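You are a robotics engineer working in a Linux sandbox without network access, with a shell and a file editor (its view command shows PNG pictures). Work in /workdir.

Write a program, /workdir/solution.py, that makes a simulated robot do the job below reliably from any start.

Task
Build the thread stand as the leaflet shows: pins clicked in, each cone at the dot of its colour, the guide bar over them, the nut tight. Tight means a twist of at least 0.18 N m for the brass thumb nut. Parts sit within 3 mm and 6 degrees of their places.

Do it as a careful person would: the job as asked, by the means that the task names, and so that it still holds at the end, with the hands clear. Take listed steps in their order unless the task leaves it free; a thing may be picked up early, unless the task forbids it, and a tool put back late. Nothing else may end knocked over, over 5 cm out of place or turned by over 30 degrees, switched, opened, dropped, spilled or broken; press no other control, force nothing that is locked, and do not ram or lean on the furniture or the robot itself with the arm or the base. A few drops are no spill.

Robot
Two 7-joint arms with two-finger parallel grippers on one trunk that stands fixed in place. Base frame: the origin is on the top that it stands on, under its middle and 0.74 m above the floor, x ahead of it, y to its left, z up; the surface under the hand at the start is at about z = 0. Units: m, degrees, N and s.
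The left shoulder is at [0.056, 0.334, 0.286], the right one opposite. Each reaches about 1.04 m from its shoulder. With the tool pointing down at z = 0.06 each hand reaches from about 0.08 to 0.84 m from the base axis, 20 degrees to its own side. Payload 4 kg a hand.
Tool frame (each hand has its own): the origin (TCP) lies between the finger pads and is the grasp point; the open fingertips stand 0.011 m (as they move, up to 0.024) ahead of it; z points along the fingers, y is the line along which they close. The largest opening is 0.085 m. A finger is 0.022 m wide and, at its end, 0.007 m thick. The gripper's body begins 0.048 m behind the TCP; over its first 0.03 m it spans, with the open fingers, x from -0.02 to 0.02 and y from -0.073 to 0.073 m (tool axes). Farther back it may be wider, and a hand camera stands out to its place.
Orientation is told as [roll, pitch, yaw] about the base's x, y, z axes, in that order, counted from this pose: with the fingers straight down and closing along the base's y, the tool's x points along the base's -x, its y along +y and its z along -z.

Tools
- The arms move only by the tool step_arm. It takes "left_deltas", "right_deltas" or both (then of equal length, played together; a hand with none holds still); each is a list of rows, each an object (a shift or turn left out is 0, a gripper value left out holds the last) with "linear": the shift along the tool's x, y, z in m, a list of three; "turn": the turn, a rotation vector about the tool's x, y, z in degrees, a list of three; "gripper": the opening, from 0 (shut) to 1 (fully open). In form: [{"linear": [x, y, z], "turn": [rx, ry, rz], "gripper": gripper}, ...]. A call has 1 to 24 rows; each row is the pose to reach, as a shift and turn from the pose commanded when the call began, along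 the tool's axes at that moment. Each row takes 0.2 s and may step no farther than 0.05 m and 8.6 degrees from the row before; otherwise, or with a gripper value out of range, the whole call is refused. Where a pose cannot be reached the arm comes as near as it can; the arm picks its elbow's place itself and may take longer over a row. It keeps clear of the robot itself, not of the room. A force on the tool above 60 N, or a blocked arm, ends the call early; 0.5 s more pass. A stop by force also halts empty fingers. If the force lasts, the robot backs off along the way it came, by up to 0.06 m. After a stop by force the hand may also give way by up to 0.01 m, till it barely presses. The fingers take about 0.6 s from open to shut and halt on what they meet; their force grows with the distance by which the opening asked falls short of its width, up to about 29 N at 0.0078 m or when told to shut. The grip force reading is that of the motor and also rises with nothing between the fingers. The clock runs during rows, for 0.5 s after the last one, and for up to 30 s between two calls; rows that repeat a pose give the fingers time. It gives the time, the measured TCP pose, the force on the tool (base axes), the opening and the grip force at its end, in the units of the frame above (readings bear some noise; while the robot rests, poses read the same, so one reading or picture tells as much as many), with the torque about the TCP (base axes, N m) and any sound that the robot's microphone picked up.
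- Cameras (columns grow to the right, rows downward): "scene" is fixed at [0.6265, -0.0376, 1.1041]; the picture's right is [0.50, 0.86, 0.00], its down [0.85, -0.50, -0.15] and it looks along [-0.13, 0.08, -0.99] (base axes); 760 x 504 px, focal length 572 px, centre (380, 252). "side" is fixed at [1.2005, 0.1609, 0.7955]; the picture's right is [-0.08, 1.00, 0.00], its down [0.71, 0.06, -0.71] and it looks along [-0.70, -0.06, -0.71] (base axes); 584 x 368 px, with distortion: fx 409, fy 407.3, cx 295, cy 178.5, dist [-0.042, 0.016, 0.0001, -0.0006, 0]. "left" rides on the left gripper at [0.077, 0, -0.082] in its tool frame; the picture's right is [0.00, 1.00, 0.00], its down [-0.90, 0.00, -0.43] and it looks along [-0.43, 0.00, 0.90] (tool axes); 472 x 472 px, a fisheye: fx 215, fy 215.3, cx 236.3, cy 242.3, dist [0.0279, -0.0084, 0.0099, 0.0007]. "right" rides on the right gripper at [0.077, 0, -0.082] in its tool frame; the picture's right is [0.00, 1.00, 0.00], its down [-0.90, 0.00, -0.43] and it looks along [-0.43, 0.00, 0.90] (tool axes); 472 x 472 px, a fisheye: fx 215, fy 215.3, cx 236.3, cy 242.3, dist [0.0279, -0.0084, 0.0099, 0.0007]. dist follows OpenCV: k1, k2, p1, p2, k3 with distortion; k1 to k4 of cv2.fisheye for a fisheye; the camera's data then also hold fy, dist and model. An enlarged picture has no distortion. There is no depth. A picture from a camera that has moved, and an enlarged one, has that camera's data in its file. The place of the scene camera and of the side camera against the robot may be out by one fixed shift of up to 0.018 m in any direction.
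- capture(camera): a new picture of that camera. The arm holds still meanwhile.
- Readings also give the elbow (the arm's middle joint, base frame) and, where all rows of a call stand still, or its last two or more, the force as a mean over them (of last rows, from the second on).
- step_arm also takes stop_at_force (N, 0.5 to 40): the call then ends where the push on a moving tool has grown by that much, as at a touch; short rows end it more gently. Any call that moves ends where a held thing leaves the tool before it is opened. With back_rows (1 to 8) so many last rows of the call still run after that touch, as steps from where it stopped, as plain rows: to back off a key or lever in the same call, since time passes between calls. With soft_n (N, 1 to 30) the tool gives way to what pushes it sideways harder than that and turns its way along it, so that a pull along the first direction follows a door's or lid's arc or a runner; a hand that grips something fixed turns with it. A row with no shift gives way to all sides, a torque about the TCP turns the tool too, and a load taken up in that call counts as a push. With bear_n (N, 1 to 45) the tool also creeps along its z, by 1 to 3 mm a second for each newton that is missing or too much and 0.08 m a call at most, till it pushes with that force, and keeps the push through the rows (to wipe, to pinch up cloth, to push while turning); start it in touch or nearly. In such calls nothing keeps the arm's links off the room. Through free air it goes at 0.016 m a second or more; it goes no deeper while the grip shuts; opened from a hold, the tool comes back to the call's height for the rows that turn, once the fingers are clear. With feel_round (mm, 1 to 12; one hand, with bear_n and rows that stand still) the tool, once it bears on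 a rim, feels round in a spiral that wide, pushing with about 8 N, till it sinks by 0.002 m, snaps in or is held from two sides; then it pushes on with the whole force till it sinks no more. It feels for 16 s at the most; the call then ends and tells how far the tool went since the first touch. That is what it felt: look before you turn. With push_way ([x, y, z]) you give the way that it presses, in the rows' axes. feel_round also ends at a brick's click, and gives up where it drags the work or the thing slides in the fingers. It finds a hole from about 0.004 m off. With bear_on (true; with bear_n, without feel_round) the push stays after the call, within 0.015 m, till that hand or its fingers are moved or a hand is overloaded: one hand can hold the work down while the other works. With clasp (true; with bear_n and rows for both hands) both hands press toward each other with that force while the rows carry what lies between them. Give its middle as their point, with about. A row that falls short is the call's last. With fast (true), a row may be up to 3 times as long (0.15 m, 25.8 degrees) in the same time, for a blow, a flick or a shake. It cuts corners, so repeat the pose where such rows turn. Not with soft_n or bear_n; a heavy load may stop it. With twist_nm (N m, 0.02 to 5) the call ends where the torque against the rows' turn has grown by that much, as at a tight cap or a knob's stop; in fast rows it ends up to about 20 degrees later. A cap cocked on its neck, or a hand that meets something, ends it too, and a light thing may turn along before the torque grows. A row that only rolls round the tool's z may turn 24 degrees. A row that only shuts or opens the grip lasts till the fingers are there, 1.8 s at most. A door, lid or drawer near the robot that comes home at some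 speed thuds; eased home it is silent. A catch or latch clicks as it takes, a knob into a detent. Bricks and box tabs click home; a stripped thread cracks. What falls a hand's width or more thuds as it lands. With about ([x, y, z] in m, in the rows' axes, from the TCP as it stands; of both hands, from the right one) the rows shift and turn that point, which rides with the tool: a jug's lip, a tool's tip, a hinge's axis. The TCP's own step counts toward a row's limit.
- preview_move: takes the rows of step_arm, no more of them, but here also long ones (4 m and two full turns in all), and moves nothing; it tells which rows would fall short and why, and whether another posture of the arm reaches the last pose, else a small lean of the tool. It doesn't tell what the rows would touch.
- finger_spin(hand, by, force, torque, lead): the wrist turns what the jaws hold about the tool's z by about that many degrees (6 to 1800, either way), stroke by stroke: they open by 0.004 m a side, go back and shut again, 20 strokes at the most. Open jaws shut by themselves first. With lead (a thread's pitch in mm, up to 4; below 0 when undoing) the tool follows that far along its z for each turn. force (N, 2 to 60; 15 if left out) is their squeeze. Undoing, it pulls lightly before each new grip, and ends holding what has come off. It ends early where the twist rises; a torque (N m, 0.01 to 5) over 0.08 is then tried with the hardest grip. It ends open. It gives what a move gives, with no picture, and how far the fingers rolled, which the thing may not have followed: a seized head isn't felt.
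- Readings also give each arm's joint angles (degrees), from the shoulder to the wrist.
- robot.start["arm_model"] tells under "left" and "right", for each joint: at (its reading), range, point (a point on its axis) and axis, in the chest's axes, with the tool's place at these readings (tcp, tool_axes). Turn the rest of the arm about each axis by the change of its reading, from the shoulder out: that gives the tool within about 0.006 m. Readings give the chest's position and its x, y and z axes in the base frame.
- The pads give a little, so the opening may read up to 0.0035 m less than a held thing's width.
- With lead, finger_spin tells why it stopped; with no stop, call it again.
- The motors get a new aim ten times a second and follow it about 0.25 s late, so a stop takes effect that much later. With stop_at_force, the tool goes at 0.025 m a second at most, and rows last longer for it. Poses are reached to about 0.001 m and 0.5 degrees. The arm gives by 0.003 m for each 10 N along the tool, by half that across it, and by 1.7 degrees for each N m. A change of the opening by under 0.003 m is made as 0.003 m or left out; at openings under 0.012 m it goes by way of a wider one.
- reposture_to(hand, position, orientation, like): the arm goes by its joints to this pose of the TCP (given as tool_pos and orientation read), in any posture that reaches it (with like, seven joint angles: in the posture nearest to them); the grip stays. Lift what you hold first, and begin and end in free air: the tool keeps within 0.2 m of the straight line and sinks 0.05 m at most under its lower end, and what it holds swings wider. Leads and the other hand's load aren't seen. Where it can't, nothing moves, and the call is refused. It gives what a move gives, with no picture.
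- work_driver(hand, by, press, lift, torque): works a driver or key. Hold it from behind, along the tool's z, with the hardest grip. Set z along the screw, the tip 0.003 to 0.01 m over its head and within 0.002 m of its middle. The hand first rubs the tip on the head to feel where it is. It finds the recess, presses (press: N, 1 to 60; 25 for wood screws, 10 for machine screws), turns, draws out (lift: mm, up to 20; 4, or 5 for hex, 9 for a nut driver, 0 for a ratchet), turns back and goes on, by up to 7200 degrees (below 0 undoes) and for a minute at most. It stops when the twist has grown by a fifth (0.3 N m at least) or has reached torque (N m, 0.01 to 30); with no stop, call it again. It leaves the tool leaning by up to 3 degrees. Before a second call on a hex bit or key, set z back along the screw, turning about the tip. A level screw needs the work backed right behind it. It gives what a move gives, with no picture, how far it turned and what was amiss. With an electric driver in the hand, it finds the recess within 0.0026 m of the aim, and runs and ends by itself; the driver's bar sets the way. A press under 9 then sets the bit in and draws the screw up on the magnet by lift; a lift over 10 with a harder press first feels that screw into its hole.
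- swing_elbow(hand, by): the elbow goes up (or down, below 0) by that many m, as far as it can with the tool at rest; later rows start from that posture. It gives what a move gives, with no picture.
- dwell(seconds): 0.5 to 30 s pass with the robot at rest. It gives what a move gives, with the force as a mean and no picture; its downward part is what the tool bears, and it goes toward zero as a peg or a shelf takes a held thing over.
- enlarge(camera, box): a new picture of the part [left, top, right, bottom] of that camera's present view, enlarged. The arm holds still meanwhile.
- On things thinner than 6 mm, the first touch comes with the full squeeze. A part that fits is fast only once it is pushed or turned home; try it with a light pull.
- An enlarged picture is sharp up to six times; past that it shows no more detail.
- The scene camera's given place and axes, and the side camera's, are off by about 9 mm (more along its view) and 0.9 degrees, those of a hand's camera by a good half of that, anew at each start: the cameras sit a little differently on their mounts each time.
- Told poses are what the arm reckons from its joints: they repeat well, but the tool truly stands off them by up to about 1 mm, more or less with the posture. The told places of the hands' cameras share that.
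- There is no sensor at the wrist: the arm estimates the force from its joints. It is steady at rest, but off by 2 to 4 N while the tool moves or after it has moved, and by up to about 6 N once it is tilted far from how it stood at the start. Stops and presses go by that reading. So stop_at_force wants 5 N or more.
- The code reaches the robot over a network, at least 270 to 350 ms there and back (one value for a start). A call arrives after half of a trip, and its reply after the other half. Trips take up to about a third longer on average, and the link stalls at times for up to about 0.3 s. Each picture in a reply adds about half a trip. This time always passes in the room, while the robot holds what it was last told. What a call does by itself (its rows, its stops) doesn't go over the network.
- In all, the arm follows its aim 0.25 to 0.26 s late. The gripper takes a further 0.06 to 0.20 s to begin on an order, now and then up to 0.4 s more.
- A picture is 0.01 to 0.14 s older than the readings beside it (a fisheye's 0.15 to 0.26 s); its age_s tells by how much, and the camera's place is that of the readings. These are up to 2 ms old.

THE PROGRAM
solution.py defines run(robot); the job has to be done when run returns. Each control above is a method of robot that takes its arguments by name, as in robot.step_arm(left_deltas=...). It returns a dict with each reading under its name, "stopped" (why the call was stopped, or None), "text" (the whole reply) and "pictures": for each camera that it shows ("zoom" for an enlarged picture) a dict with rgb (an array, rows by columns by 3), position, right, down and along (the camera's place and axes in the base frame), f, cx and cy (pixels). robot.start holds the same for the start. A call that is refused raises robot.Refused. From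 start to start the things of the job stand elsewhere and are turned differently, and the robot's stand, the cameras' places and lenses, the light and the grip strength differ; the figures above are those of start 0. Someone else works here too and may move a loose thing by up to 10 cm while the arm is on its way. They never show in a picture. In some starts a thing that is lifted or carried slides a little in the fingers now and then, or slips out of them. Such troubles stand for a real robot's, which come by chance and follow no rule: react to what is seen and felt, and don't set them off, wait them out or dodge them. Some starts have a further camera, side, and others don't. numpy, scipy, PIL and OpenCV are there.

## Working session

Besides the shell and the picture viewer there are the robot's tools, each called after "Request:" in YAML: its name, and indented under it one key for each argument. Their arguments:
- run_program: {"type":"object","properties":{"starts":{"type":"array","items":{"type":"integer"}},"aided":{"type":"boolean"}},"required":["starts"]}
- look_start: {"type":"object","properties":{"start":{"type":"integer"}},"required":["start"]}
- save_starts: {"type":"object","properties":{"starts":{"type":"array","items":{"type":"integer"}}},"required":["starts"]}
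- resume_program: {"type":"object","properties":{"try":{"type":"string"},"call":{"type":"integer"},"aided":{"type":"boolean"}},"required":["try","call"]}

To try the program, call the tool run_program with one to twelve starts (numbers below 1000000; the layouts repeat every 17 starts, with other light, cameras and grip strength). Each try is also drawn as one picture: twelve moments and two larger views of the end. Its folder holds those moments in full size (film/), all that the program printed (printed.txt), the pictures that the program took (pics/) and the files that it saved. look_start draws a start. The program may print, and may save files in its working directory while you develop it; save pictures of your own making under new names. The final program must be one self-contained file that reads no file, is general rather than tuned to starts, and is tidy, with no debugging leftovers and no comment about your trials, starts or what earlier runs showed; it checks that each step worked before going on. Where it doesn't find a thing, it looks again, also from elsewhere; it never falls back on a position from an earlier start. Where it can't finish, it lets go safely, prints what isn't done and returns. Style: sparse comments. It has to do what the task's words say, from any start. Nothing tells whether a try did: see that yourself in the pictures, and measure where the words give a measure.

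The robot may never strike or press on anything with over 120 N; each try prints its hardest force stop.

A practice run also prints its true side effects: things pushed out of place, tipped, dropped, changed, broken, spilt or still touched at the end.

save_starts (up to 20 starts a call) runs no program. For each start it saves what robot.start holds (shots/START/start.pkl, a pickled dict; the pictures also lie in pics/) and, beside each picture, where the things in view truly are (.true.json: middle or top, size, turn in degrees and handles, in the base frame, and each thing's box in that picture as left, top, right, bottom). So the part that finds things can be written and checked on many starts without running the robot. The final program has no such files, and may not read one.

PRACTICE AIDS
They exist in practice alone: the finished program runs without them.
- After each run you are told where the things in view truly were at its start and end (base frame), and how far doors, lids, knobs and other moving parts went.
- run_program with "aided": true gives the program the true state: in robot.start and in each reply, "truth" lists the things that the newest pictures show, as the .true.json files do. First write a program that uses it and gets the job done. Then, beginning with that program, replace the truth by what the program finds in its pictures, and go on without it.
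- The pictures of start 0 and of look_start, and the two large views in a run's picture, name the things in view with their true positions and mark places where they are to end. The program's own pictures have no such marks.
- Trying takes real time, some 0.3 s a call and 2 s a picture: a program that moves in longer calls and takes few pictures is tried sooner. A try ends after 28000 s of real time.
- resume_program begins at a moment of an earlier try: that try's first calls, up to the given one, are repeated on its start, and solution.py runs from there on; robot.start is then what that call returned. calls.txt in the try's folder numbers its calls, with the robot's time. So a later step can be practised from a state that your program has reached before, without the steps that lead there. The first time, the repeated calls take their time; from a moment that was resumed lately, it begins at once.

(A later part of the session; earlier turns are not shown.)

```bash
cd /workdir && cat src/e_cell.py
```

```text
KIT = {BASE: 1, BAR: 1, CONE: 4, HOLDER: 3, BLOCK: 1, NUT: 1}
BASE_MARKS = np.array([*HOLES, *DOTS, SOCKET])
SCENE_TILES = ((0.45, 0.12), (0.25, -0.1), (0.68, 0.34), (0.25, 0.25), (0.6, -0.1), (0.55, 0.5), (0.8, 0.1))
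SWEEP = ((0.45, 0.15), (0.25, 0.25), (0.45, 0.4), (0.7, 0.5), (0.7, 0.25), (0.55, -0.05), (0.3, -0.2), (0.2, 0.0))


class Cell:
    """The robot and what is known of the table."""

    def __init__(self, robot):
        self.robot, self.reply = robot, robot.start
        self.scene = View(robot.start["pictures"]["scene"])
        self.things, self.ground, self.fence, self.rest = [], [], None, None
        self.berth, self.clearing = 0.06, (np.zeros(2), -9.0)
        self.heard = ""
        self.dot_votes, self.mirages = [], []
        self.arms = [Arm(self, hand) for hand in HANDS]

    def call(self, name, **arguments):
        try:
            reply = getattr(self.robot, name)(**arguments)
        except self.robot.Refused as refusal:
            raise Trouble(f"{name} was refused: {refusal}") from None
        if "left_tool_pos" in reply:
            self.reply = reply
            self.heard += "".join(line for line in reply["text"].splitlines() if line.startswith("heard"))
        return reply

    def enlarge(self, camera, wide, pixels, pad):
        size = np.array(wide.rgb.shape[1::-1])
        low, high = pixels.min(0) - pad, pixels.max(0) + pad
        half = np.minimum(size * max(((high - low) / size).max(), 1 / 6), size) / 2
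        middle = np.clip((low + high) / 2, half, size - half)
        box = np.r_[middle - half, middle + half].round().astype(int).tolist()
        return self.call("enlarge", camera=camera, box=box)["pictures"]["zoom"]

    def all(self, part):
        return [thing for thing in self.things if thing.part is part]

    @property
    def base(self):
        return self.all(BASE)[0]

    def others(self, thing):
        return [other for other in self.things if other is not thing and not other.lost]

    def note_ground(self):
        self.ground = [thing.middle[:2] for thing in self.things]
        self.ground += [mark[:2] for base in self.all(BASE) for mark in base.pose(BASE_MARKS)]
        self.fence = ConvexHull(self.ground, qhull_options="QJ").equations if len(self.ground) > 3 else None

    def beyond(self, points):
        """How far points lie outside the ground that the kit was found on."""
        return (points[..., :2] @ self.fence[:, :2].T + self.fence[:, 2]).max(-1)

    def unknown_distance(self, points):
        """Outside that ground and the clearing round a stray part, something as tall as the leaflet may be in the way."""
        if self.fence is None:
            return points[..., 2] - 0.27
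        centre, radius = self.clearing
        outside = np.minimum(self.beyond(points), np.linalg.norm(points[..., :2] - centre, axis=-1) - radius)
        return np.maximum(points[..., 2] - 0.27, 0.87 * (0.06 + 0.55 * points[..., 2] - outside))

    def room(self, thing, points):
        """The room that a thing would have to spare at these points."""
        gaps = [other.distance(points) for other in self.others(thing)] + [0.07 - 4 * self.beyond(points)]
        return np.min(gaps + [np.linalg.norm(points - self.rest, axis=-1) - 0.07], 0)

    def free_places(self, thing, tilt):
        """Poses for a thing on the emptiest parts of the table, and the room that each has."""
        low, high = np.min(self.ground, 0), np.max(self.ground, 0)
        spots = np.array(list(itertools.product(*(np.arange(a, b, 0.03) for a, b in zip(low, high)), [0.015])))
        places = [thing.part.resting(spot, 0, tilt).spun(yaw, spot)
                  for spot in spots[np.argsort(-self.room(thing, spots))[:40]] for yaw in range(0, 360, 30)]
        return places, self.room(thing, np.array([place(thing.part.balls[::3, :3]) for place in places])).min(1)

    def lift_hands(self):
        rises = {arm: arm.pose.R.T @ UP * max(0, 0.42 - arm.pose.p[2]) for arm in self.arms}
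        self.call("step_arm", **{f"{arm.hand}_deltas": [{"linear": (rise * k / 10).tolist()} for k in range(1, 11)]
                                 for arm, rise in rises.items()})
        for arm in self.arms:
            arm.track()
            arm.park()

    def make_way(self, arm):
        for other in self.arms:
            if other is not arm:
                other.park()

    def overlook(self, centre, distance, arms):
        """Takes a camera to a new place above a point; gives its arm, or None where none gets there."""
        options = [(arm, arm.aim(centre, distance, arm.bearing(centre) + turn, lean))
                   for arm in arms for turn in range(30, 360, 50) for lean in (22, 0, -12)]
        options = [(min(arm.margin(pose), 25) + 20 * arm.calibrated + split(pose)[1] / 3, arm, pose) for arm, pose in options
                   if arm.margin(pose) > 5 and arm.clearance([pose], FULL_OPEN)[0] > 0.03
                   and (pose.gap(arm.pose)[0] > 0.15 or pose.gap(arm.pose)[1] > 60)]
        for _, arm, pose in sorted(options, key=lambda option: -option[0])[:3]:
            with suppress(Trouble):
                self.make_way(arm)
                arm.travel(pose, None if arm.held else FULL_OPEN)
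                return arm
        return None

    def hand_views(self, places=SWEEP, radius=0.22):
        """Views of these places, each with the middle and radius of what it covers."""
        for x, y, *_ in places:
            centre = np.r_[x, y, 0.03]
            arm = self.overlook(centre, 0.46, [arm for arm in self.arms if arm.held] or self.arms)
            if arm:
                yield arm.look(centre, radius), centre, radius + 0.04

    def scene_views(self):
        for arm in self.arms:
            if not arm.held:
                arm.park()
        scene = self.scene
        for x, y in SCENE_TILES:
            centre = np.r_[x, y, 0.03]
            picture = self.enlarge("scene", scene, scene.project([centre]), 0.24 / scene.pixel(centre))
            yield View(picture, np.r_[(scene.told.inv() * scene.camera).p, 0, 0, 0]), centre, 0.36

    def flats(self, part):
        """The things on which a part may have come to rest."""
        return [] if part in (BASE, BLOCK) else self.all(BASE) + self.all(BLOCK)

    def level(self, part, points):
        """The height of the top under each point."""
        levels = np.zeros(points.shape[:-1])
        for flat in self.flats(part):
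            *_, top = flat.part.boxes[0]
            over = flat.distance(points * [1, 1, 0] + UP * top / 2) < -2 * MM
            levels = np.where(over, top, levels)
        return levels

    def settle(self, view, part, pose):
        """The pose, along the line of sight, in which a part rests on what is under it."""
        mark = part.middle if pose.lying else part.middle * [1, 1, 0] + UP * part.top
        seen = place = pose(mark)
        sight = (view.camera.p - seen) / (view.camera.p - seen)[2]
        for _ in range(2):
            if pose.lying:
                poses = [part.resting(place, 0, tilt).spun(heading(pose.R[:, 2]), place)
                         for tilt in part.tilts[-1] + np.arange(-30, 31, 2)]
                points = np.array([p(part.keel) for p in poses])
                rises = (self.level(part, points) - points[..., 2]).max(1)
                rest = min((p.raised(rise) for p, rise in zip(poses, rises)), key=lambda p: p(mark)[2])
            else:
                level = self.level(part, place)
                if part is BAR and (view.tool is None or abs(pose.p[2] - REST_TOP) < abs(pose.p[2] - level)):
                    level = REST_TOP
                rest = part.resting(place, level).spun(pose.yaw, place)
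            place = seen + sight * (rest(mark) - seen)[2]
        return rest.moved(place - rest(mark))

    def match(self, view, part, guess, radius, swing, others, rough=False, most=4):
        """Parts of a kind that rest about as guessed, the best first; rough allows for a camera that is out."""
        depth = (0.01 if part.radius > 0.05 else 3 * MM) if rough else MM
        slack = [5 * MM, 5 * MM, depth, rough, rough, 3 if part.period else 0]
        fits = []
        for fit in view.candidates(part, guess, radius, swing, most) + [Fit(guess)]:
            pose = self.settle(view, part, fit.pose)
            if not pose.lying:
                fit = view.fit(CAPS.get(part, part), pose, slack, (4 if part.radius > 0.05 else 1.5) * MM, others)
            elif part in CAPS:
                ridge = pose(line((-8, 0, 0), (-8, 0, part.top / MM))[:, :3])
                shifts = scatter(pose, [0, MM, 5 * MM, 0, 0, 0], [0.5 * MM] * 6)
                pose = view.best_of(part, shifts, [0, MM, 2 * MM, 1, 0, 0], others, 3).pose
                fit = Fit(pose, fit.support, view.free(ridge, Thing(part, pose), others).mean() ** 3)
            else:
                fit = view.fit_fallen(part, pose, others)
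            if rough and part in (BLOCK, BAR) and 0.4 < fit.support < 0.8:
                poses = scatter(fit.pose, [6 * MM, 4 * MM, 0.016, 0, 0, 1], [MM, MM, 4 * MM, 1, 1, 0.5])
                fit = max(fit, view.best_of(part, poses, slack, others, 2), key=lambda f: f.support)
            if part is BAR and view.tool and 0.3 < fit.support < 0.8:
                tilted = view.fit_fallen(part, fit.pose, others)
                fit = tilted if tilted.support > fit.support + 0.1 else fit
            if fit.seen > 0.25 and fit.support > 0.62 and looks_right(view, part, fit.pose):
                fit.colour = cone_colour(view, fit.pose) if part is CONE and not pose.lying else None
                if part is not BAR or fit.pose.tilt < 4:
                    fit.pose = self.settle(view, part, fit.pose)
                if not self.taken(view, Thing(part, fit.pose), others):
                    fits.append(fit)
        return sorted(fits, key=lambda fit: -fit.support)

    def taken(self, view, thing, known):
        """Whether a known thing is in that place or, for a standing rod, anywhere behind its cap."""
        part, cap = thing.part, thing.pose([0, 0, thing.part.top])
        behind = np.linspace(cap, view.onto_table(cap), 40 if part in CAPS and not thing.pose.lying else 0)
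        rivals = [t for t in known if t not in self.flats(part) and getattr(t.parent, "part", None) is not part]
        return any(rival.distance(thing.middle) < 0.008 or (rival.distance(behind) < 2 * MM).any() for rival in rivals)

    def spot(self, view, part, centre, radius, known, tilt=0):
        """Parts of a kind in a wide view, other than the known things."""
        found = []
        guess = part.resting(centre, REST_TOP if part is BAR else 0, tilt)
        for fit in self.match(view, part, guess, radius, 180, known, True, 20 if part in CAPS else 12):
            thing = Thing(part, fit.pose, colour=fit.colour)
            whole = not part.period or view.shows(thing.points).all()
            doubtful = (tilt or part in CAPS) and not (view.tool and amid_wood(view, thing, known))
            if fit.good(0.62 if tilt else 0.72, 0.35) and whole and not doubtful and not self.taken(view, thing, found):
                found.append(thing)
        return found

    @property
    def lacking(self):
        return {part: count - len(self.all(part)) for part, count in KIT.items() if len(self.all(part)) < count}

    def survey(self, views):
        """Goes through the views until the kit is complete."""
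        for view, centre, radius in views:
            for part, count in self.lacking.items():
                found = self.spot(view, part, centre, radius, self.things)[:count]
                self.things += found
                if found and part is BLOCK:
                    self.things += [Thing(PIN, Pose(seat), found[0]) for seat in PIN_SEATS]
                    self.things += [Thing(MAST, Pose(MAST_SEAT), found[0])]
                    self.orient(view, found[0])
            self.note_ground()
            if not self.lacking:
                return

    def orient(self, view, block):
        """Tells the two ends of the block apart by what stands in it."""
        def support(pose):
            block.put(pose)
            riders = [thing for thing in self.things if thing.parent is block]
            slack = [2 * MM, 2 * MM, MM, 0.5, 0.5, 0]
            fits = [view.best_of(t.part, scatter(t.pose, [4 * MM, 4 * MM, 0, 0, 0, 0], [MM] * 6), slack, self.others(t), 2)
                    for t in riders]
            return sum(fit.support * fit.seen for fit in fits)

        block.put(max([block.pose, block.pose * upright([0, 0, 0], 180)], key=support))

    def finds(self, view, centre, radius, thing, nests):
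        """Where a view shows a thing: in one of its nests, or standing or lying in the open."""
        part, others = thing.part, self.others(thing)
        for nest in nests if view.tool else ():
            poses = leanings(part, nest.pose) if part in CAPS else scatter(nest.pose, [2 * MM, 2 * MM, 3 * MM, 0, 0, 0], [MM] * 6)
            fit = view.best_of(CAPS.get(part, part), poses, [0.5 * MM] * 3 + [0.2] * 3, others, 3)
            if fit.good(0.75, 0.35) and (part not in CAPS or looks_right(view, part, fit.pose)):
                yield nest
        for tilt in part.tilts if view.tool else (0,):
            yield from self.spot(view, part, centre, radius, others, tilt)

    def seek(self, thing, nests=()):
        """Finds a thing that is no longer where it was; places that misled twice are passed over."""
        if not thing.lost and (thing.pose.lying or thing.part in CAPS):
            self.mirages.append(thing.middle)
        views = itertools.chain(self.hand_views([thing.middle] * 2, 0.19), self.scene_views(), self.hand_views())
        for view, centre, radius in views:
            finds = self.finds(view, centre, radius, thing, nests)
            for found in sorted(finds, key=lambda t: (t.parent is None, np.linalg.norm((t.middle - centre)[:2]))):
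                misled = sum(np.linalg.norm(found.middle - mirage) < 0.02 for mirage in self.mirages)
                if found.colour in (thing.colour, None) and misled < 2 and self.beyond(found.middle) < 0.25:
                    thing.put(found.pose, found.parent)
                    if thing.part is BLOCK:
                        self.orient(view, thing)
                    return
        self.mirages = []
        raise Trouble(f"the {thing} is nowhere to be seen")

    def refind(self, arm, thing, support=0.0):
        """Finds a loose thing close to where it was, from where the hand is."""
        view = arm.look(thing.points, 0.03)
        fits = self.match(view, thing.part, thing.pose, 0.03, 18 if thing.pose.lying else 8, self.others(thing))
        if not fits or fits[0].support < support:
            return False
        thing.put(fits[0].pose)
        thing.colour = fits[0].colour or thing.colour
        return True

    def calibrate(self, arm):
        """Finds how the hand's camera truly sits, from views of the base."""
        base, first = self.base, self.base.pose
        centre = base.pose([0, 0.014, PLATE_TOP])
        outward = centre[:2] - arm.kin.shoulder[:2]
        spot = arm.kin.shoulder[:2] + unit(outward) * np.clip(np.linalg.norm(outward), 0.36, 0.58)
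        bearing = arm.bearing(spot)
        poses = [tool_pose([*spot, 0.29], bearing + turn) for turn in (180, 290)]
        poses += [tool_pose([*spot, 0.185], bearing + turn) for turn in (300, 180, 60)]
        poses += [tool_pose([*spot, 0.29], bearing + 70)]
        poses += [arm.aim(centre + rot(UP, bearing) @ [along, 0, 0], 0.33, bearing + turn, 22)
                  for along, turn in ((-0.06, 110), (0.07, 150))]
        sights = []
        for pose in poses:
            lifted = [pose.raised(rise) for rise in (0, 0.04, 0.08, 0.14)]
            lifted = [pose for pose in lifted if arm.margin(pose) > 4 and arm.clearance([pose], FULL_OPEN)[0] > 0.03]
            if not lifted:
                continue
            arm.travel(lifted[0], FULL_OPEN)
            view = arm.look(base.pose(BASE_MARKS), 0.02 if sights else 0.045)
            fits = self.match(view, BASE, base.pose, 0.045, 6, self.others(base), True, 2)
            if fits and fits[0].good():
                fit = view.fit(BASE, fits[0].seen_at, [0.01] * 3 + [2] * 3, 1.5 * MM, self.others(base))
                sights.append((view, view.project(fit.pose(BASE_MARKS))))
                base.put(upright([*fit.pose.p[:2], 0], fit.pose.yaw))
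                if view.free(fit.pose(DOTS), Thing(BASE, fit.pose), self.others(base)).all():
                    self.dot_votes.append(dot_colours(view, fit.pose))
        if len(sights) < 5:
            self.seek(base)
            raise Trouble("too few views of the base")

        def misses(x):
            marks = upright(x[6:9], math.degrees(x[9]))(BASE_MARKS)
            slips = x[10:].reshape(-1, 6)
            rows = [(lens(view.picture, view.told.nudged(x[:6] + slip).inv()(marks)) - pixels).ravel() / 0.1
                    for (view, pixels), slip in zip(sights, slips)]
            return np.concatenate([*rows, (slips / ([0.2 * MM] * 3 + [0.0005] * 3)).ravel(), x[:6] / 0.01, [x[8] / MM]])

        guess = np.r_[arm.correction, base.pose.p, math.radians(base.pose.yaw), np.zeros(6 * len(sights))]
        x = least_squares(misses, guess, x_scale=1e-3).x
        if abs(x[10:].reshape(-1, 6)[:, :3]).max() > 1.2 * MM:
            raise Trouble("the views of the base disagree")
        base.put(upright(x[6:9], math.degrees(x[9])))
        if not any(other.calibrated for other in self.arms):
            shift = np.r_[(base.pose.p - first.p)[:2], 0]
            self.scene.camera = self.scene.camera.moved(shift)
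            for thing in self.others(base):
                if thing.parent is None:
                    thing.put(thing.pose.moved(shift))
            self.note_ground()
        arm.correction, arm.calibrated, self.berth = x[:6], True, 0.035
```

```bash
cd /workdir && sed -n 1,360p src/f_job.py
```

```text
class Way:
    """How a part is handled, in mm: where the TCP holds it, its width there, how deep it enters, and where
    along it the pads take it when it lies on its side. Holds come in groups that differ by a spin only."""

    def __init__(self, part, grip, width, entry, sides=(), spins=(range(0, 360, 20),), leans=(0, -12, 12, -25, 25, -35, 35)):
        self.part, self.grip, self.width, self.entry = part, np.array(grip) * MM, width * MM, entry * MM
        self.opening = self.width + 22 * MM
        self.standing = [(1.2 * abs(lean), [self.top_hold(spin, lean) for spin in group]) for lean in leans for group in spins]
        self.lying = [(8 * rank + abs(lean - 65), [self.side_hold(z * MM, spin, sign * lean)])
                      for rank, z in enumerate(sides) for lean in range(45, 140, 10) for spin, sign in ((180, 1), (0, -1))]
        self.handy = self.side_hold(sides[0] * MM, 180, 55) if sides else None

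    def corners(self, hold):
        return hold([[x, 0, fingertip(self.width)] for x in (-11 * MM, 11 * MM)])

    def top_hold(self, spin, lean):
        """The pads stay above the part's foot."""
        hold = tool_pose(self.grip, spin, lean)
        return hold * Pose([0, 0, min(0, self.corners(hold)[:, 2].min() - 1.7 * MM) / math.cos(math.radians(lean))])

    def side_hold(self, z, spin, lean):
        """The pads reach a little beyond the part's axis."""
        hold = tool_pose([0, 0, 0], spin, lean)
        hold = hold.moved([0.35 * self.width, 0, z] - max(self.corners(hold), key=lambda corner: corner[0]))
        return hold.raised(max(0, 1.7 * MM - self.corners(hold)[:, 2].min()))

    def holds(self, lying):
        """Groups of holds, each with its cost, in which only the pads touch the part."""
        balls = hand_balls(self.width + 10 * MM)
        room = balls[:, 3] + 4 * MM * (balls[:, 2] < -0.04)
        return [(cost, group) for cost, group in (self.lying if lying else self.standing)
                if (self.part.distance(group[0](balls[:, :3])) > room).all()]


WAYS = {way.part: way for way in (
    Way(PIN, (0, 0, 68), 10, 14, (65, 48)),
    Way(HOLDER, (0, 0, 38), 36, 76, (36, 24)),
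    Way(CONE, (0, 0, 80), 46, 70.5, (74, 55, 36)),
    Way(MAST, (0, 0, 208), 14, 28, (125, 165, 85), (range(0, 360, 90),)),
    Way(BAR, (0, -8, 22), 24, 20, (), ((90,), (270,))),
    Way(NUT, (0, 0, 26), 27.6, 10, (12,)))}
HOVER = 0.08
STEM = np.array([(0, 12, 10), (0, -72, 10)]) * MM
PECKS = np.array([(0, 0), (0, 0), (0, 0), (1, 0), (-1, 0), (0, 1), (0, -1), (1.8, 0), (-1.8, 0)]) * MM
TIGHT = 0.27


class Step:
    """A part and its seat on a host; the offset is in the host's frame."""

    def __init__(self, thing, host, offset, base, colour=None):
        self.thing, self.host, self.offset, self.base, self.colour = thing, host, np.array(offset), base, colour
        self.way = WAYS[thing.part]
        self.origin = Thing(thing.part, thing.local, thing.parent)
        self.rejected, self.fumbles = [], 0

    @property
    def seat(self):
        return upright(self.host.pose(self.offset), self.base.pose.yaw)

    @property
    def mouth(self):
        return upright(self.host.pose(self.offset + UP * self.way.entry), self.base.pose.yaw)

    @property
    def nests(self):
        """Where the part may have dropped into place: its seat, or the hole that it came from."""
        seat = Thing(self.thing.part, self.base.pose.inv() * self.seat, self.base)
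        return [seat, self.origin] if self.origin.parent else [seat]

    @property
    def seated(self):
        return self.thing.parent is self.base

    def squared(self, pose):
        """The yaw nearest to a pose's in which the part fits its seat."""
        period = self.thing.part.period
        return pose.yaw - wrap(pose.yaw - self.seat.yaw, period) if period else pose.yaw

    def __str__(self):
        return f"{self.colour} cone" if self.colour else self.thing.part.name


class Job:
    def __init__(self, robot):
        self.cell = Cell(robot)
        self.arm = self.cell.arms[0]
        self.shunned = []
        self.steps, self.done = [], []

    @property
    def clicked(self):
        return "snap" in self.cell.heard

    def merit(self, arm, poses, opening, rise, skip=()):
        """How good tool poses are for joint room and clearance; below 0 where they won't do."""
        merits = np.full(len(poses), -999.0)
        for i, (pose, gap) in enumerate(zip(poses, arm.clearance(poses, opening, skip, load=False))):
            margin = min(arm.margin(pose), arm.margin(pose.raised(rise))) if gap > 0.5 * MM else 0
            if margin > 3:
                failures = sum(who is arm and np.linalg.norm((pose.p - bad.p)[:2]) < 0.04 and pose.gap(bad)[1] < 25
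                               for who, bad in self.shunned)
                merits[i] = 100 + min(margin, 35) + min(gap, 0.02) * 1000 - 25 * min(failures, 3)
        return merits

    def favour(self, arm):
        return 25 * arm.calibrated + 10 * (arm is self.arm)

    def seatings(self, arm, step, hold):
        """The tool's poses with the part in its seat, and their merits."""
        poses = [step.seat * upright([0, 0, 0], spin) * hold for spin in range(0, 360, step.thing.part.period or 20)]
        merits = self.merit(arm, poses, step.way.opening, step.way.entry + 0.045, [step.thing])
        return poses, merits - 999 * (step.thing.part is NUT and hold.tilt < 172)

    def landings(self, arm, step, hold, tilt=0):
        """The tool's poses with the part on a free spot of the table, and their merits.
        A part is laid down only so that it can be taken again and stood up."""
        places, room = self.cell.free_places(step.thing, tilt)
        merits = np.where(room > 0.015, 400 * np.minimum(room, 0.06), -999)
        for grasp in [hold] + [step.way.handy] * bool(tilt):
            merits += self.merit(arm, [place * grasp for place in places], step.way.opening, HOVER, [step.thing])
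        return [place * hold for place in places], merits

    def takings(self, step):
        """The ways to take a part, each with its merit; a lying pin may be taken by either end."""
        thing = step.thing
        poses = [thing.pose] + [thing.pose.spun(180, thing.middle)] * (thing.part is PIN and thing.pose.lying)
        for arm, pose, (cost, holds) in itertools.product(self.cell.arms, poses, step.way.holds(thing.pose.lying)):
            merits = self.merit(arm, [pose * hold for hold in holds], step.way.opening, HOVER, [thing])
            if merits.max() > 0:
                yield merits.max() - cost + self.favour(arm), arm, pose, holds[merits.argmax()]

    def plan(self, step):
        """The arm and its pose on the part that suit both the taking and the setting, if there are any."""
        thing = step.thing
        for radius in (0, 0.04, 0.09):
            self.cell.clearing = thing.middle[:2], radius
            options = list(self.takings(step))
            for setting in (self.seatings, *(partial(self.landings, tilt=tilt) for tilt in thing.part.tilts)):
                merits = [take + setting(arm, step, hold)[1].max() for take, arm, _, hold in options]
                if max(merits, default=0) > 0:
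                    _, arm, pose, hold = options[np.argmax(merits)]
                    thing.put(pose, thing.parent)
                    return arm, hold
        return None, None

    def shoves(self, thing, way):
        """Strokes of the shut fingers that push a part this way to where it has more room, each with its merit."""
        points, lengths = thing.points, np.arange(0, 0.125, 0.01)
        room = self.cell.room(thing, points + way * lengths[:, None, None]).min(1)
        unhindered = np.minimum.accumulate(room) > min(room[0], 0) - 2 * MM
        gains = unhindered * (np.minimum(room, 0.025) - room[0] - 0.03 * lengths)
        if gains.max() <= 0:
            return
        tail = thing.middle + way * ((points - thing.middle) @ way).min()
        tail[2] = points[:, 2].min() + 2 * MM + fingertip(0)
        for arm, spin, aside, lead in itertools.product(self.cell.arms, range(0, 360, 90), range(-9, 10, 3), (0.02, 0.04)):
            start = tool_pose(tail - way * lead + np.cross(UP, way) * aside * MM, heading(way) + spin)
            stroke = [start.moved(way * along) for along in np.linspace(0, lengths[gains.argmax()] + lead - 0.01, 7)]
            merit = min(*self.merit(arm, [start], 0, HOVER), *self.merit(arm, stroke, 0, HOVER, [thing]))
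            if merit > 0:
                yield merit + self.favour(arm) + 1000 * gains.max() - abs(aside) / 10, arm, start, stroke[-1]

    def shove(self, thing):
        """Pushes a part that lies hemmed in along its length."""
        axis = unit(thing.pose.R[:, 2] * [1, 1, 0])
        options = [*self.shoves(thing, axis), *self.shoves(thing, -axis)] if thing.pose.lying else []
        if not options:
            raise Trouble(f"the {thing} is out of reach")
        _, arm, start, end = max(options, key=lambda option: option[0])
        self.ready(arm)
        arm.travel(start.raised(HOVER), 0)
        if arm.creep(start, 4 * MM, 7):
            arm.creep(end, 3 * MM, 7)
            arm.slide(arm.commanded.toward(start, 0.1))
        thing.put(thing.pose.moved((arm.pose.p - start.p) * [1, 1, 0]), lost=True)
        self.withdraw()

    def ready(self, arm):
        self.cell.make_way(arm)
        self.arm = arm
        if not arm.calibrated:
            self.cell.calibrate(arm)

    def choose_cone(self, step):
        loose = [cone for cone in self.cell.all(CONE) if cone.parent is None and cone not in step.rejected]
        if not loose:
            step.rejected = []
            raise Trouble(f"no {step} is to be seen")
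        step.thing = max(loose, key=lambda cone: (cone.colour == step.colour, cone is step.thing))

    def sight(self, thing):
        """Finds the thing from above it; False if it had to be sought elsewhere."""
        arm, cell, block = self.arm, self.cell, thing.parent
        found = cell.refind(arm, block or thing, 0.78 if block else 0)
        if block:
            poses = leanings(thing.part, upright(thing.pose.p, block.pose.yaw))
            view = arm.look(thing.points, 0.08 * thing.part.top + 0.005)
            fit = view.best_of(thing.part, poses, [2 * MM, 2 * MM, 0.5 * MM, 1, 1, 1], cell.others(thing), 3)
            if fit.good(0.6, 0.2):
                thing.put(fit.pose, block)
                return True
            if found:
                thing.put(thing.pose, lost=True)
                raise Trouble(f"the {thing} is not in the block")
        if not found:
            self.shunned.append((arm, arm.pose))
            cell.seek(block or thing)
        return found

    def hover(self, step):
        """Takes the open hand over the part and finds it there; gives the hold."""
        for _ in range(7):
            if step.colour:
                self.choose_cone(step)
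            thing = step.thing
            if thing.lost:
                self.cell.seek(thing)
            arm, hold = self.plan(step)
            if not arm:
                self.shove(thing)
                continue
            self.ready(arm)
            expected = thing.pose
            arm.travel((expected * hold).raised(HOVER), step.way.opening)
            if self.sight(thing):
                if thing.colour != step.colour:
                    step.rejected.append(thing)
                elif apart(thing.part, expected, thing.pose) < 0.015:
                    return hold
        raise Trouble(f"the {step} could not be made out")

    def fetch(self, step):
        hold = self.hover(step)
        arm, thing, way = self.arm, step.thing, step.way
        lying, grasp = thing.pose.lying, thing.pose * hold
        arm.reach(grasp.raised(HOVER - 0.015))
        if not arm.creep(grasp, 5 * MM):
            raise Trouble(f"the hand met something on its way down to the {thing}")
        if not lying:
            slack = [MM, MM, 0.4 * MM, 0.5, 0.5, 1]
            fit = arm.look(thing.points).fit(thing.part, thing.pose, slack, 2 * MM, self.cell.others(thing))
            if not fit.good(0.3, 0.1):
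                raise Trouble(f"the {thing} is not between the fingers")
            if fit.good(0.5, 0.1):
                thing.put(fit.pose, thing.parent)
        arm.grip(0)
        if abs(arm.opening + MM - way.width) > max(5 * MM, lying * way.width / 4):
            raise Trouble(f"the fingers did not close on the {thing}")
        thing.put(thing.pose, arm)
        thing.local.p[1] -= thing.local(way.grip * [1, 1, 0.5])[1]
        if lying:
            thing.local = hold.inv()
        arm.held, arm.width = thing, arm.opening
        self.lift()
        if lying:
            self.gauge()

    def lift(self):
        """Draws the held part straight up until it is clear."""
        arm = self.arm
        poses = [arm.commanded.raised(rise) for rise in np.arange(0.03, 0.125, 0.01)]
        clear = [pose for pose in poses if min(t.distance((pose * arm.held.local)(arm.held.part.balls[:, :3])).min()
                                               for t in self.cell.others(arm.held)) > 0.008]
        if not arm.slide((clear or poses)[0], 0.01):
            raise Trouble(f"the {arm.held} was not lifted")

    def gauge(self):
        """Measures how the part sits in the hand; gives how far it has slid or swung."""
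        arm, thing = self.arm, self.arm.held
        points = thing.pose(STEM) if thing.part is BAR else thing.points
        view = arm.look(np.vstack([points, points - thing.pose.R[:, 2] * min(0.03, thing.part.top / 2)]), 0.015)
        slack = [MM, MM, MM, 1.5, 1.5, 1 if thing.part.period else 0]
        fit = view.fit(thing.part, view.tool * thing.local, slack, 2 * MM)
        pads = Pose([0, 0, 0.015], rot((0, 1, 0), math.degrees(math.atan2(-thing.local.R[0, 2], -thing.local.R[2, 2]))))
        before, after = view.tool * pads, pads.inv() * thing.local
        for swing, coarse in ((21, 1), (66, 2)):
            shifts = [np.array([x, 0, z]) * MM for x in range(-6, 7, coarse) for z in range(-12, 43, coarse)]
            turns = [rot((0, 1, 0), angle) for angle in np.arange(-swing, swing + 1, 1.5 * coarse)]
            poses = [before * Pose(shift, turn) * after for turn in turns for shift in shifts]
            slid = view.best_of(thing.part, [before * after] + poses, slack)
            fit = slid if slid.seen > 0.2 and slid.support > fit.support + 0.08 else fit
            if fit.good(0.65, 0.2):
                break
        if not fit.good(0.5, 0.2):
            raise Trouble(f"the {thing} can't be made out in the hand")
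        was, thing.local = thing.local, view.tool.inv() * fit.pose
        return apart(thing.part, was, thing.local)

    def put_down(self, step):
        """Stands the held part on a free spot of the table, or else lays it there."""
        arm, thing = self.arm, self.arm.held
        for _ in range(3):
            for tilt in thing.part.tilts:
                poses, merits = self.landings(arm, step, thing.local.inv(), tilt)
                if merits.max() > 0:
                    break
            else:
                raise Trouble(f"there is no room to put the {thing} down")
            place = poses[merits.argmax()] * thing.local
            arm.travel(poses[merits.argmax()].raised(0.045))
            with suppress(Trouble):
                if self.gauge() < 0.02:
                    break
        goal = place * thing.local.inv()
        arm.reach(goal.raised(0.03))
        self.set_free(goal.raised(-2 * MM))

    def set_free(self, goal):
        """Lowers the held part until it touches, and lets go."""
        arm, thing = self.arm, self.arm.held
        if arm.creep(goal.raised(8 * MM), 4 * MM, 8):
            arm.creep(goal, MM, 6)
        thing.put(thing.pose)
        arm.held = None
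        arm.grip(WAYS[thing.part].opening)
        self.withdraw()

    def vantage(self, step):
        """A pose beside the seat from which the camera sees it."""
        arm, thing, cell = self.arm, step.thing, self.cell
        goals, merits = self.seatings(arm, step, thing.local.inv())
        marks = np.vstack([cell.base.pose(BASE.edges[::5, :3]), step.mouth(circle(0, 0, 1, 6)[::3, :3])])
        weights = np.r_[BASE.edges[::5, 7] / BASE.edges[::5, 7].sum(), np.full(10, 0.1)]
        options = []
        for i in np.argsort(-merits)[:8]:
            back, side = rot(UP, split(goals[i])[0])[:, :2].T
            size = min(thing.part.radius, 0.03) + 0.008
            for shift in (back * size, side * (size + 0.01), -side * (size + 0.01), -back * 0.08):
                pose = goals[i].moved(step.mouth.p - step.seat.p + shift).raised(0.04)
                if merits[i] > 0 and arm.margin(pose) > 3 and arm.clearance([pose])[0] > 0.008:
                    blocking = cell.others(thing) + [Thing(thing.part, pose * thing.local)]
                    seen = arm.preview(pose).free(marks, cell.base, [t for t in blocking if t is not cell.base]) @ weights
                    options.append((merits[i] + 25 * seen - 100 * np.linalg.norm(shift), pose))
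        if not options:
            raise Trouble(f"the seat of the {thing} is out of reach")
        return max(options, key=lambda option: option[0])[1]

    def fit_base(self):
        cell, base = self.cell, self.cell.base
        view = self.arm.look(base.pose(BASE_MARKS), 0.03)
        return view.fit(BASE, base.pose, [3 * MM, 3 * MM, 0.7 * MM, 0, 0, 1], 3 * MM, cell.others(base))

    def survey_base(self):
        """Measures the base from where the hand is; False if it is missing from its place."""
        fit = self.fit_base()
        if fit.seen > 0.2 and fit.support < 0.7 and self.cell.refind(self.arm, self.cell.base):
            fit = self.fit_base()
        if fit.good(0.6, 0.1):
            self.cell.base.put(fit.pose)
        return fit.seen < 0.2 or fit.support >= 0.6

    def survey_host(self, step):
        """Measures how the pin or mast that takes the part leans."""
        arm, cell, base, host = self.arm, self.cell, self.cell.base, step.host
        if host is not base:
            part = STUD if step.thing.part is NUT else host.part
            view = arm.look(step.mouth([[0, 0, 0], [0, 0, -0.02]]), 0.015)
```

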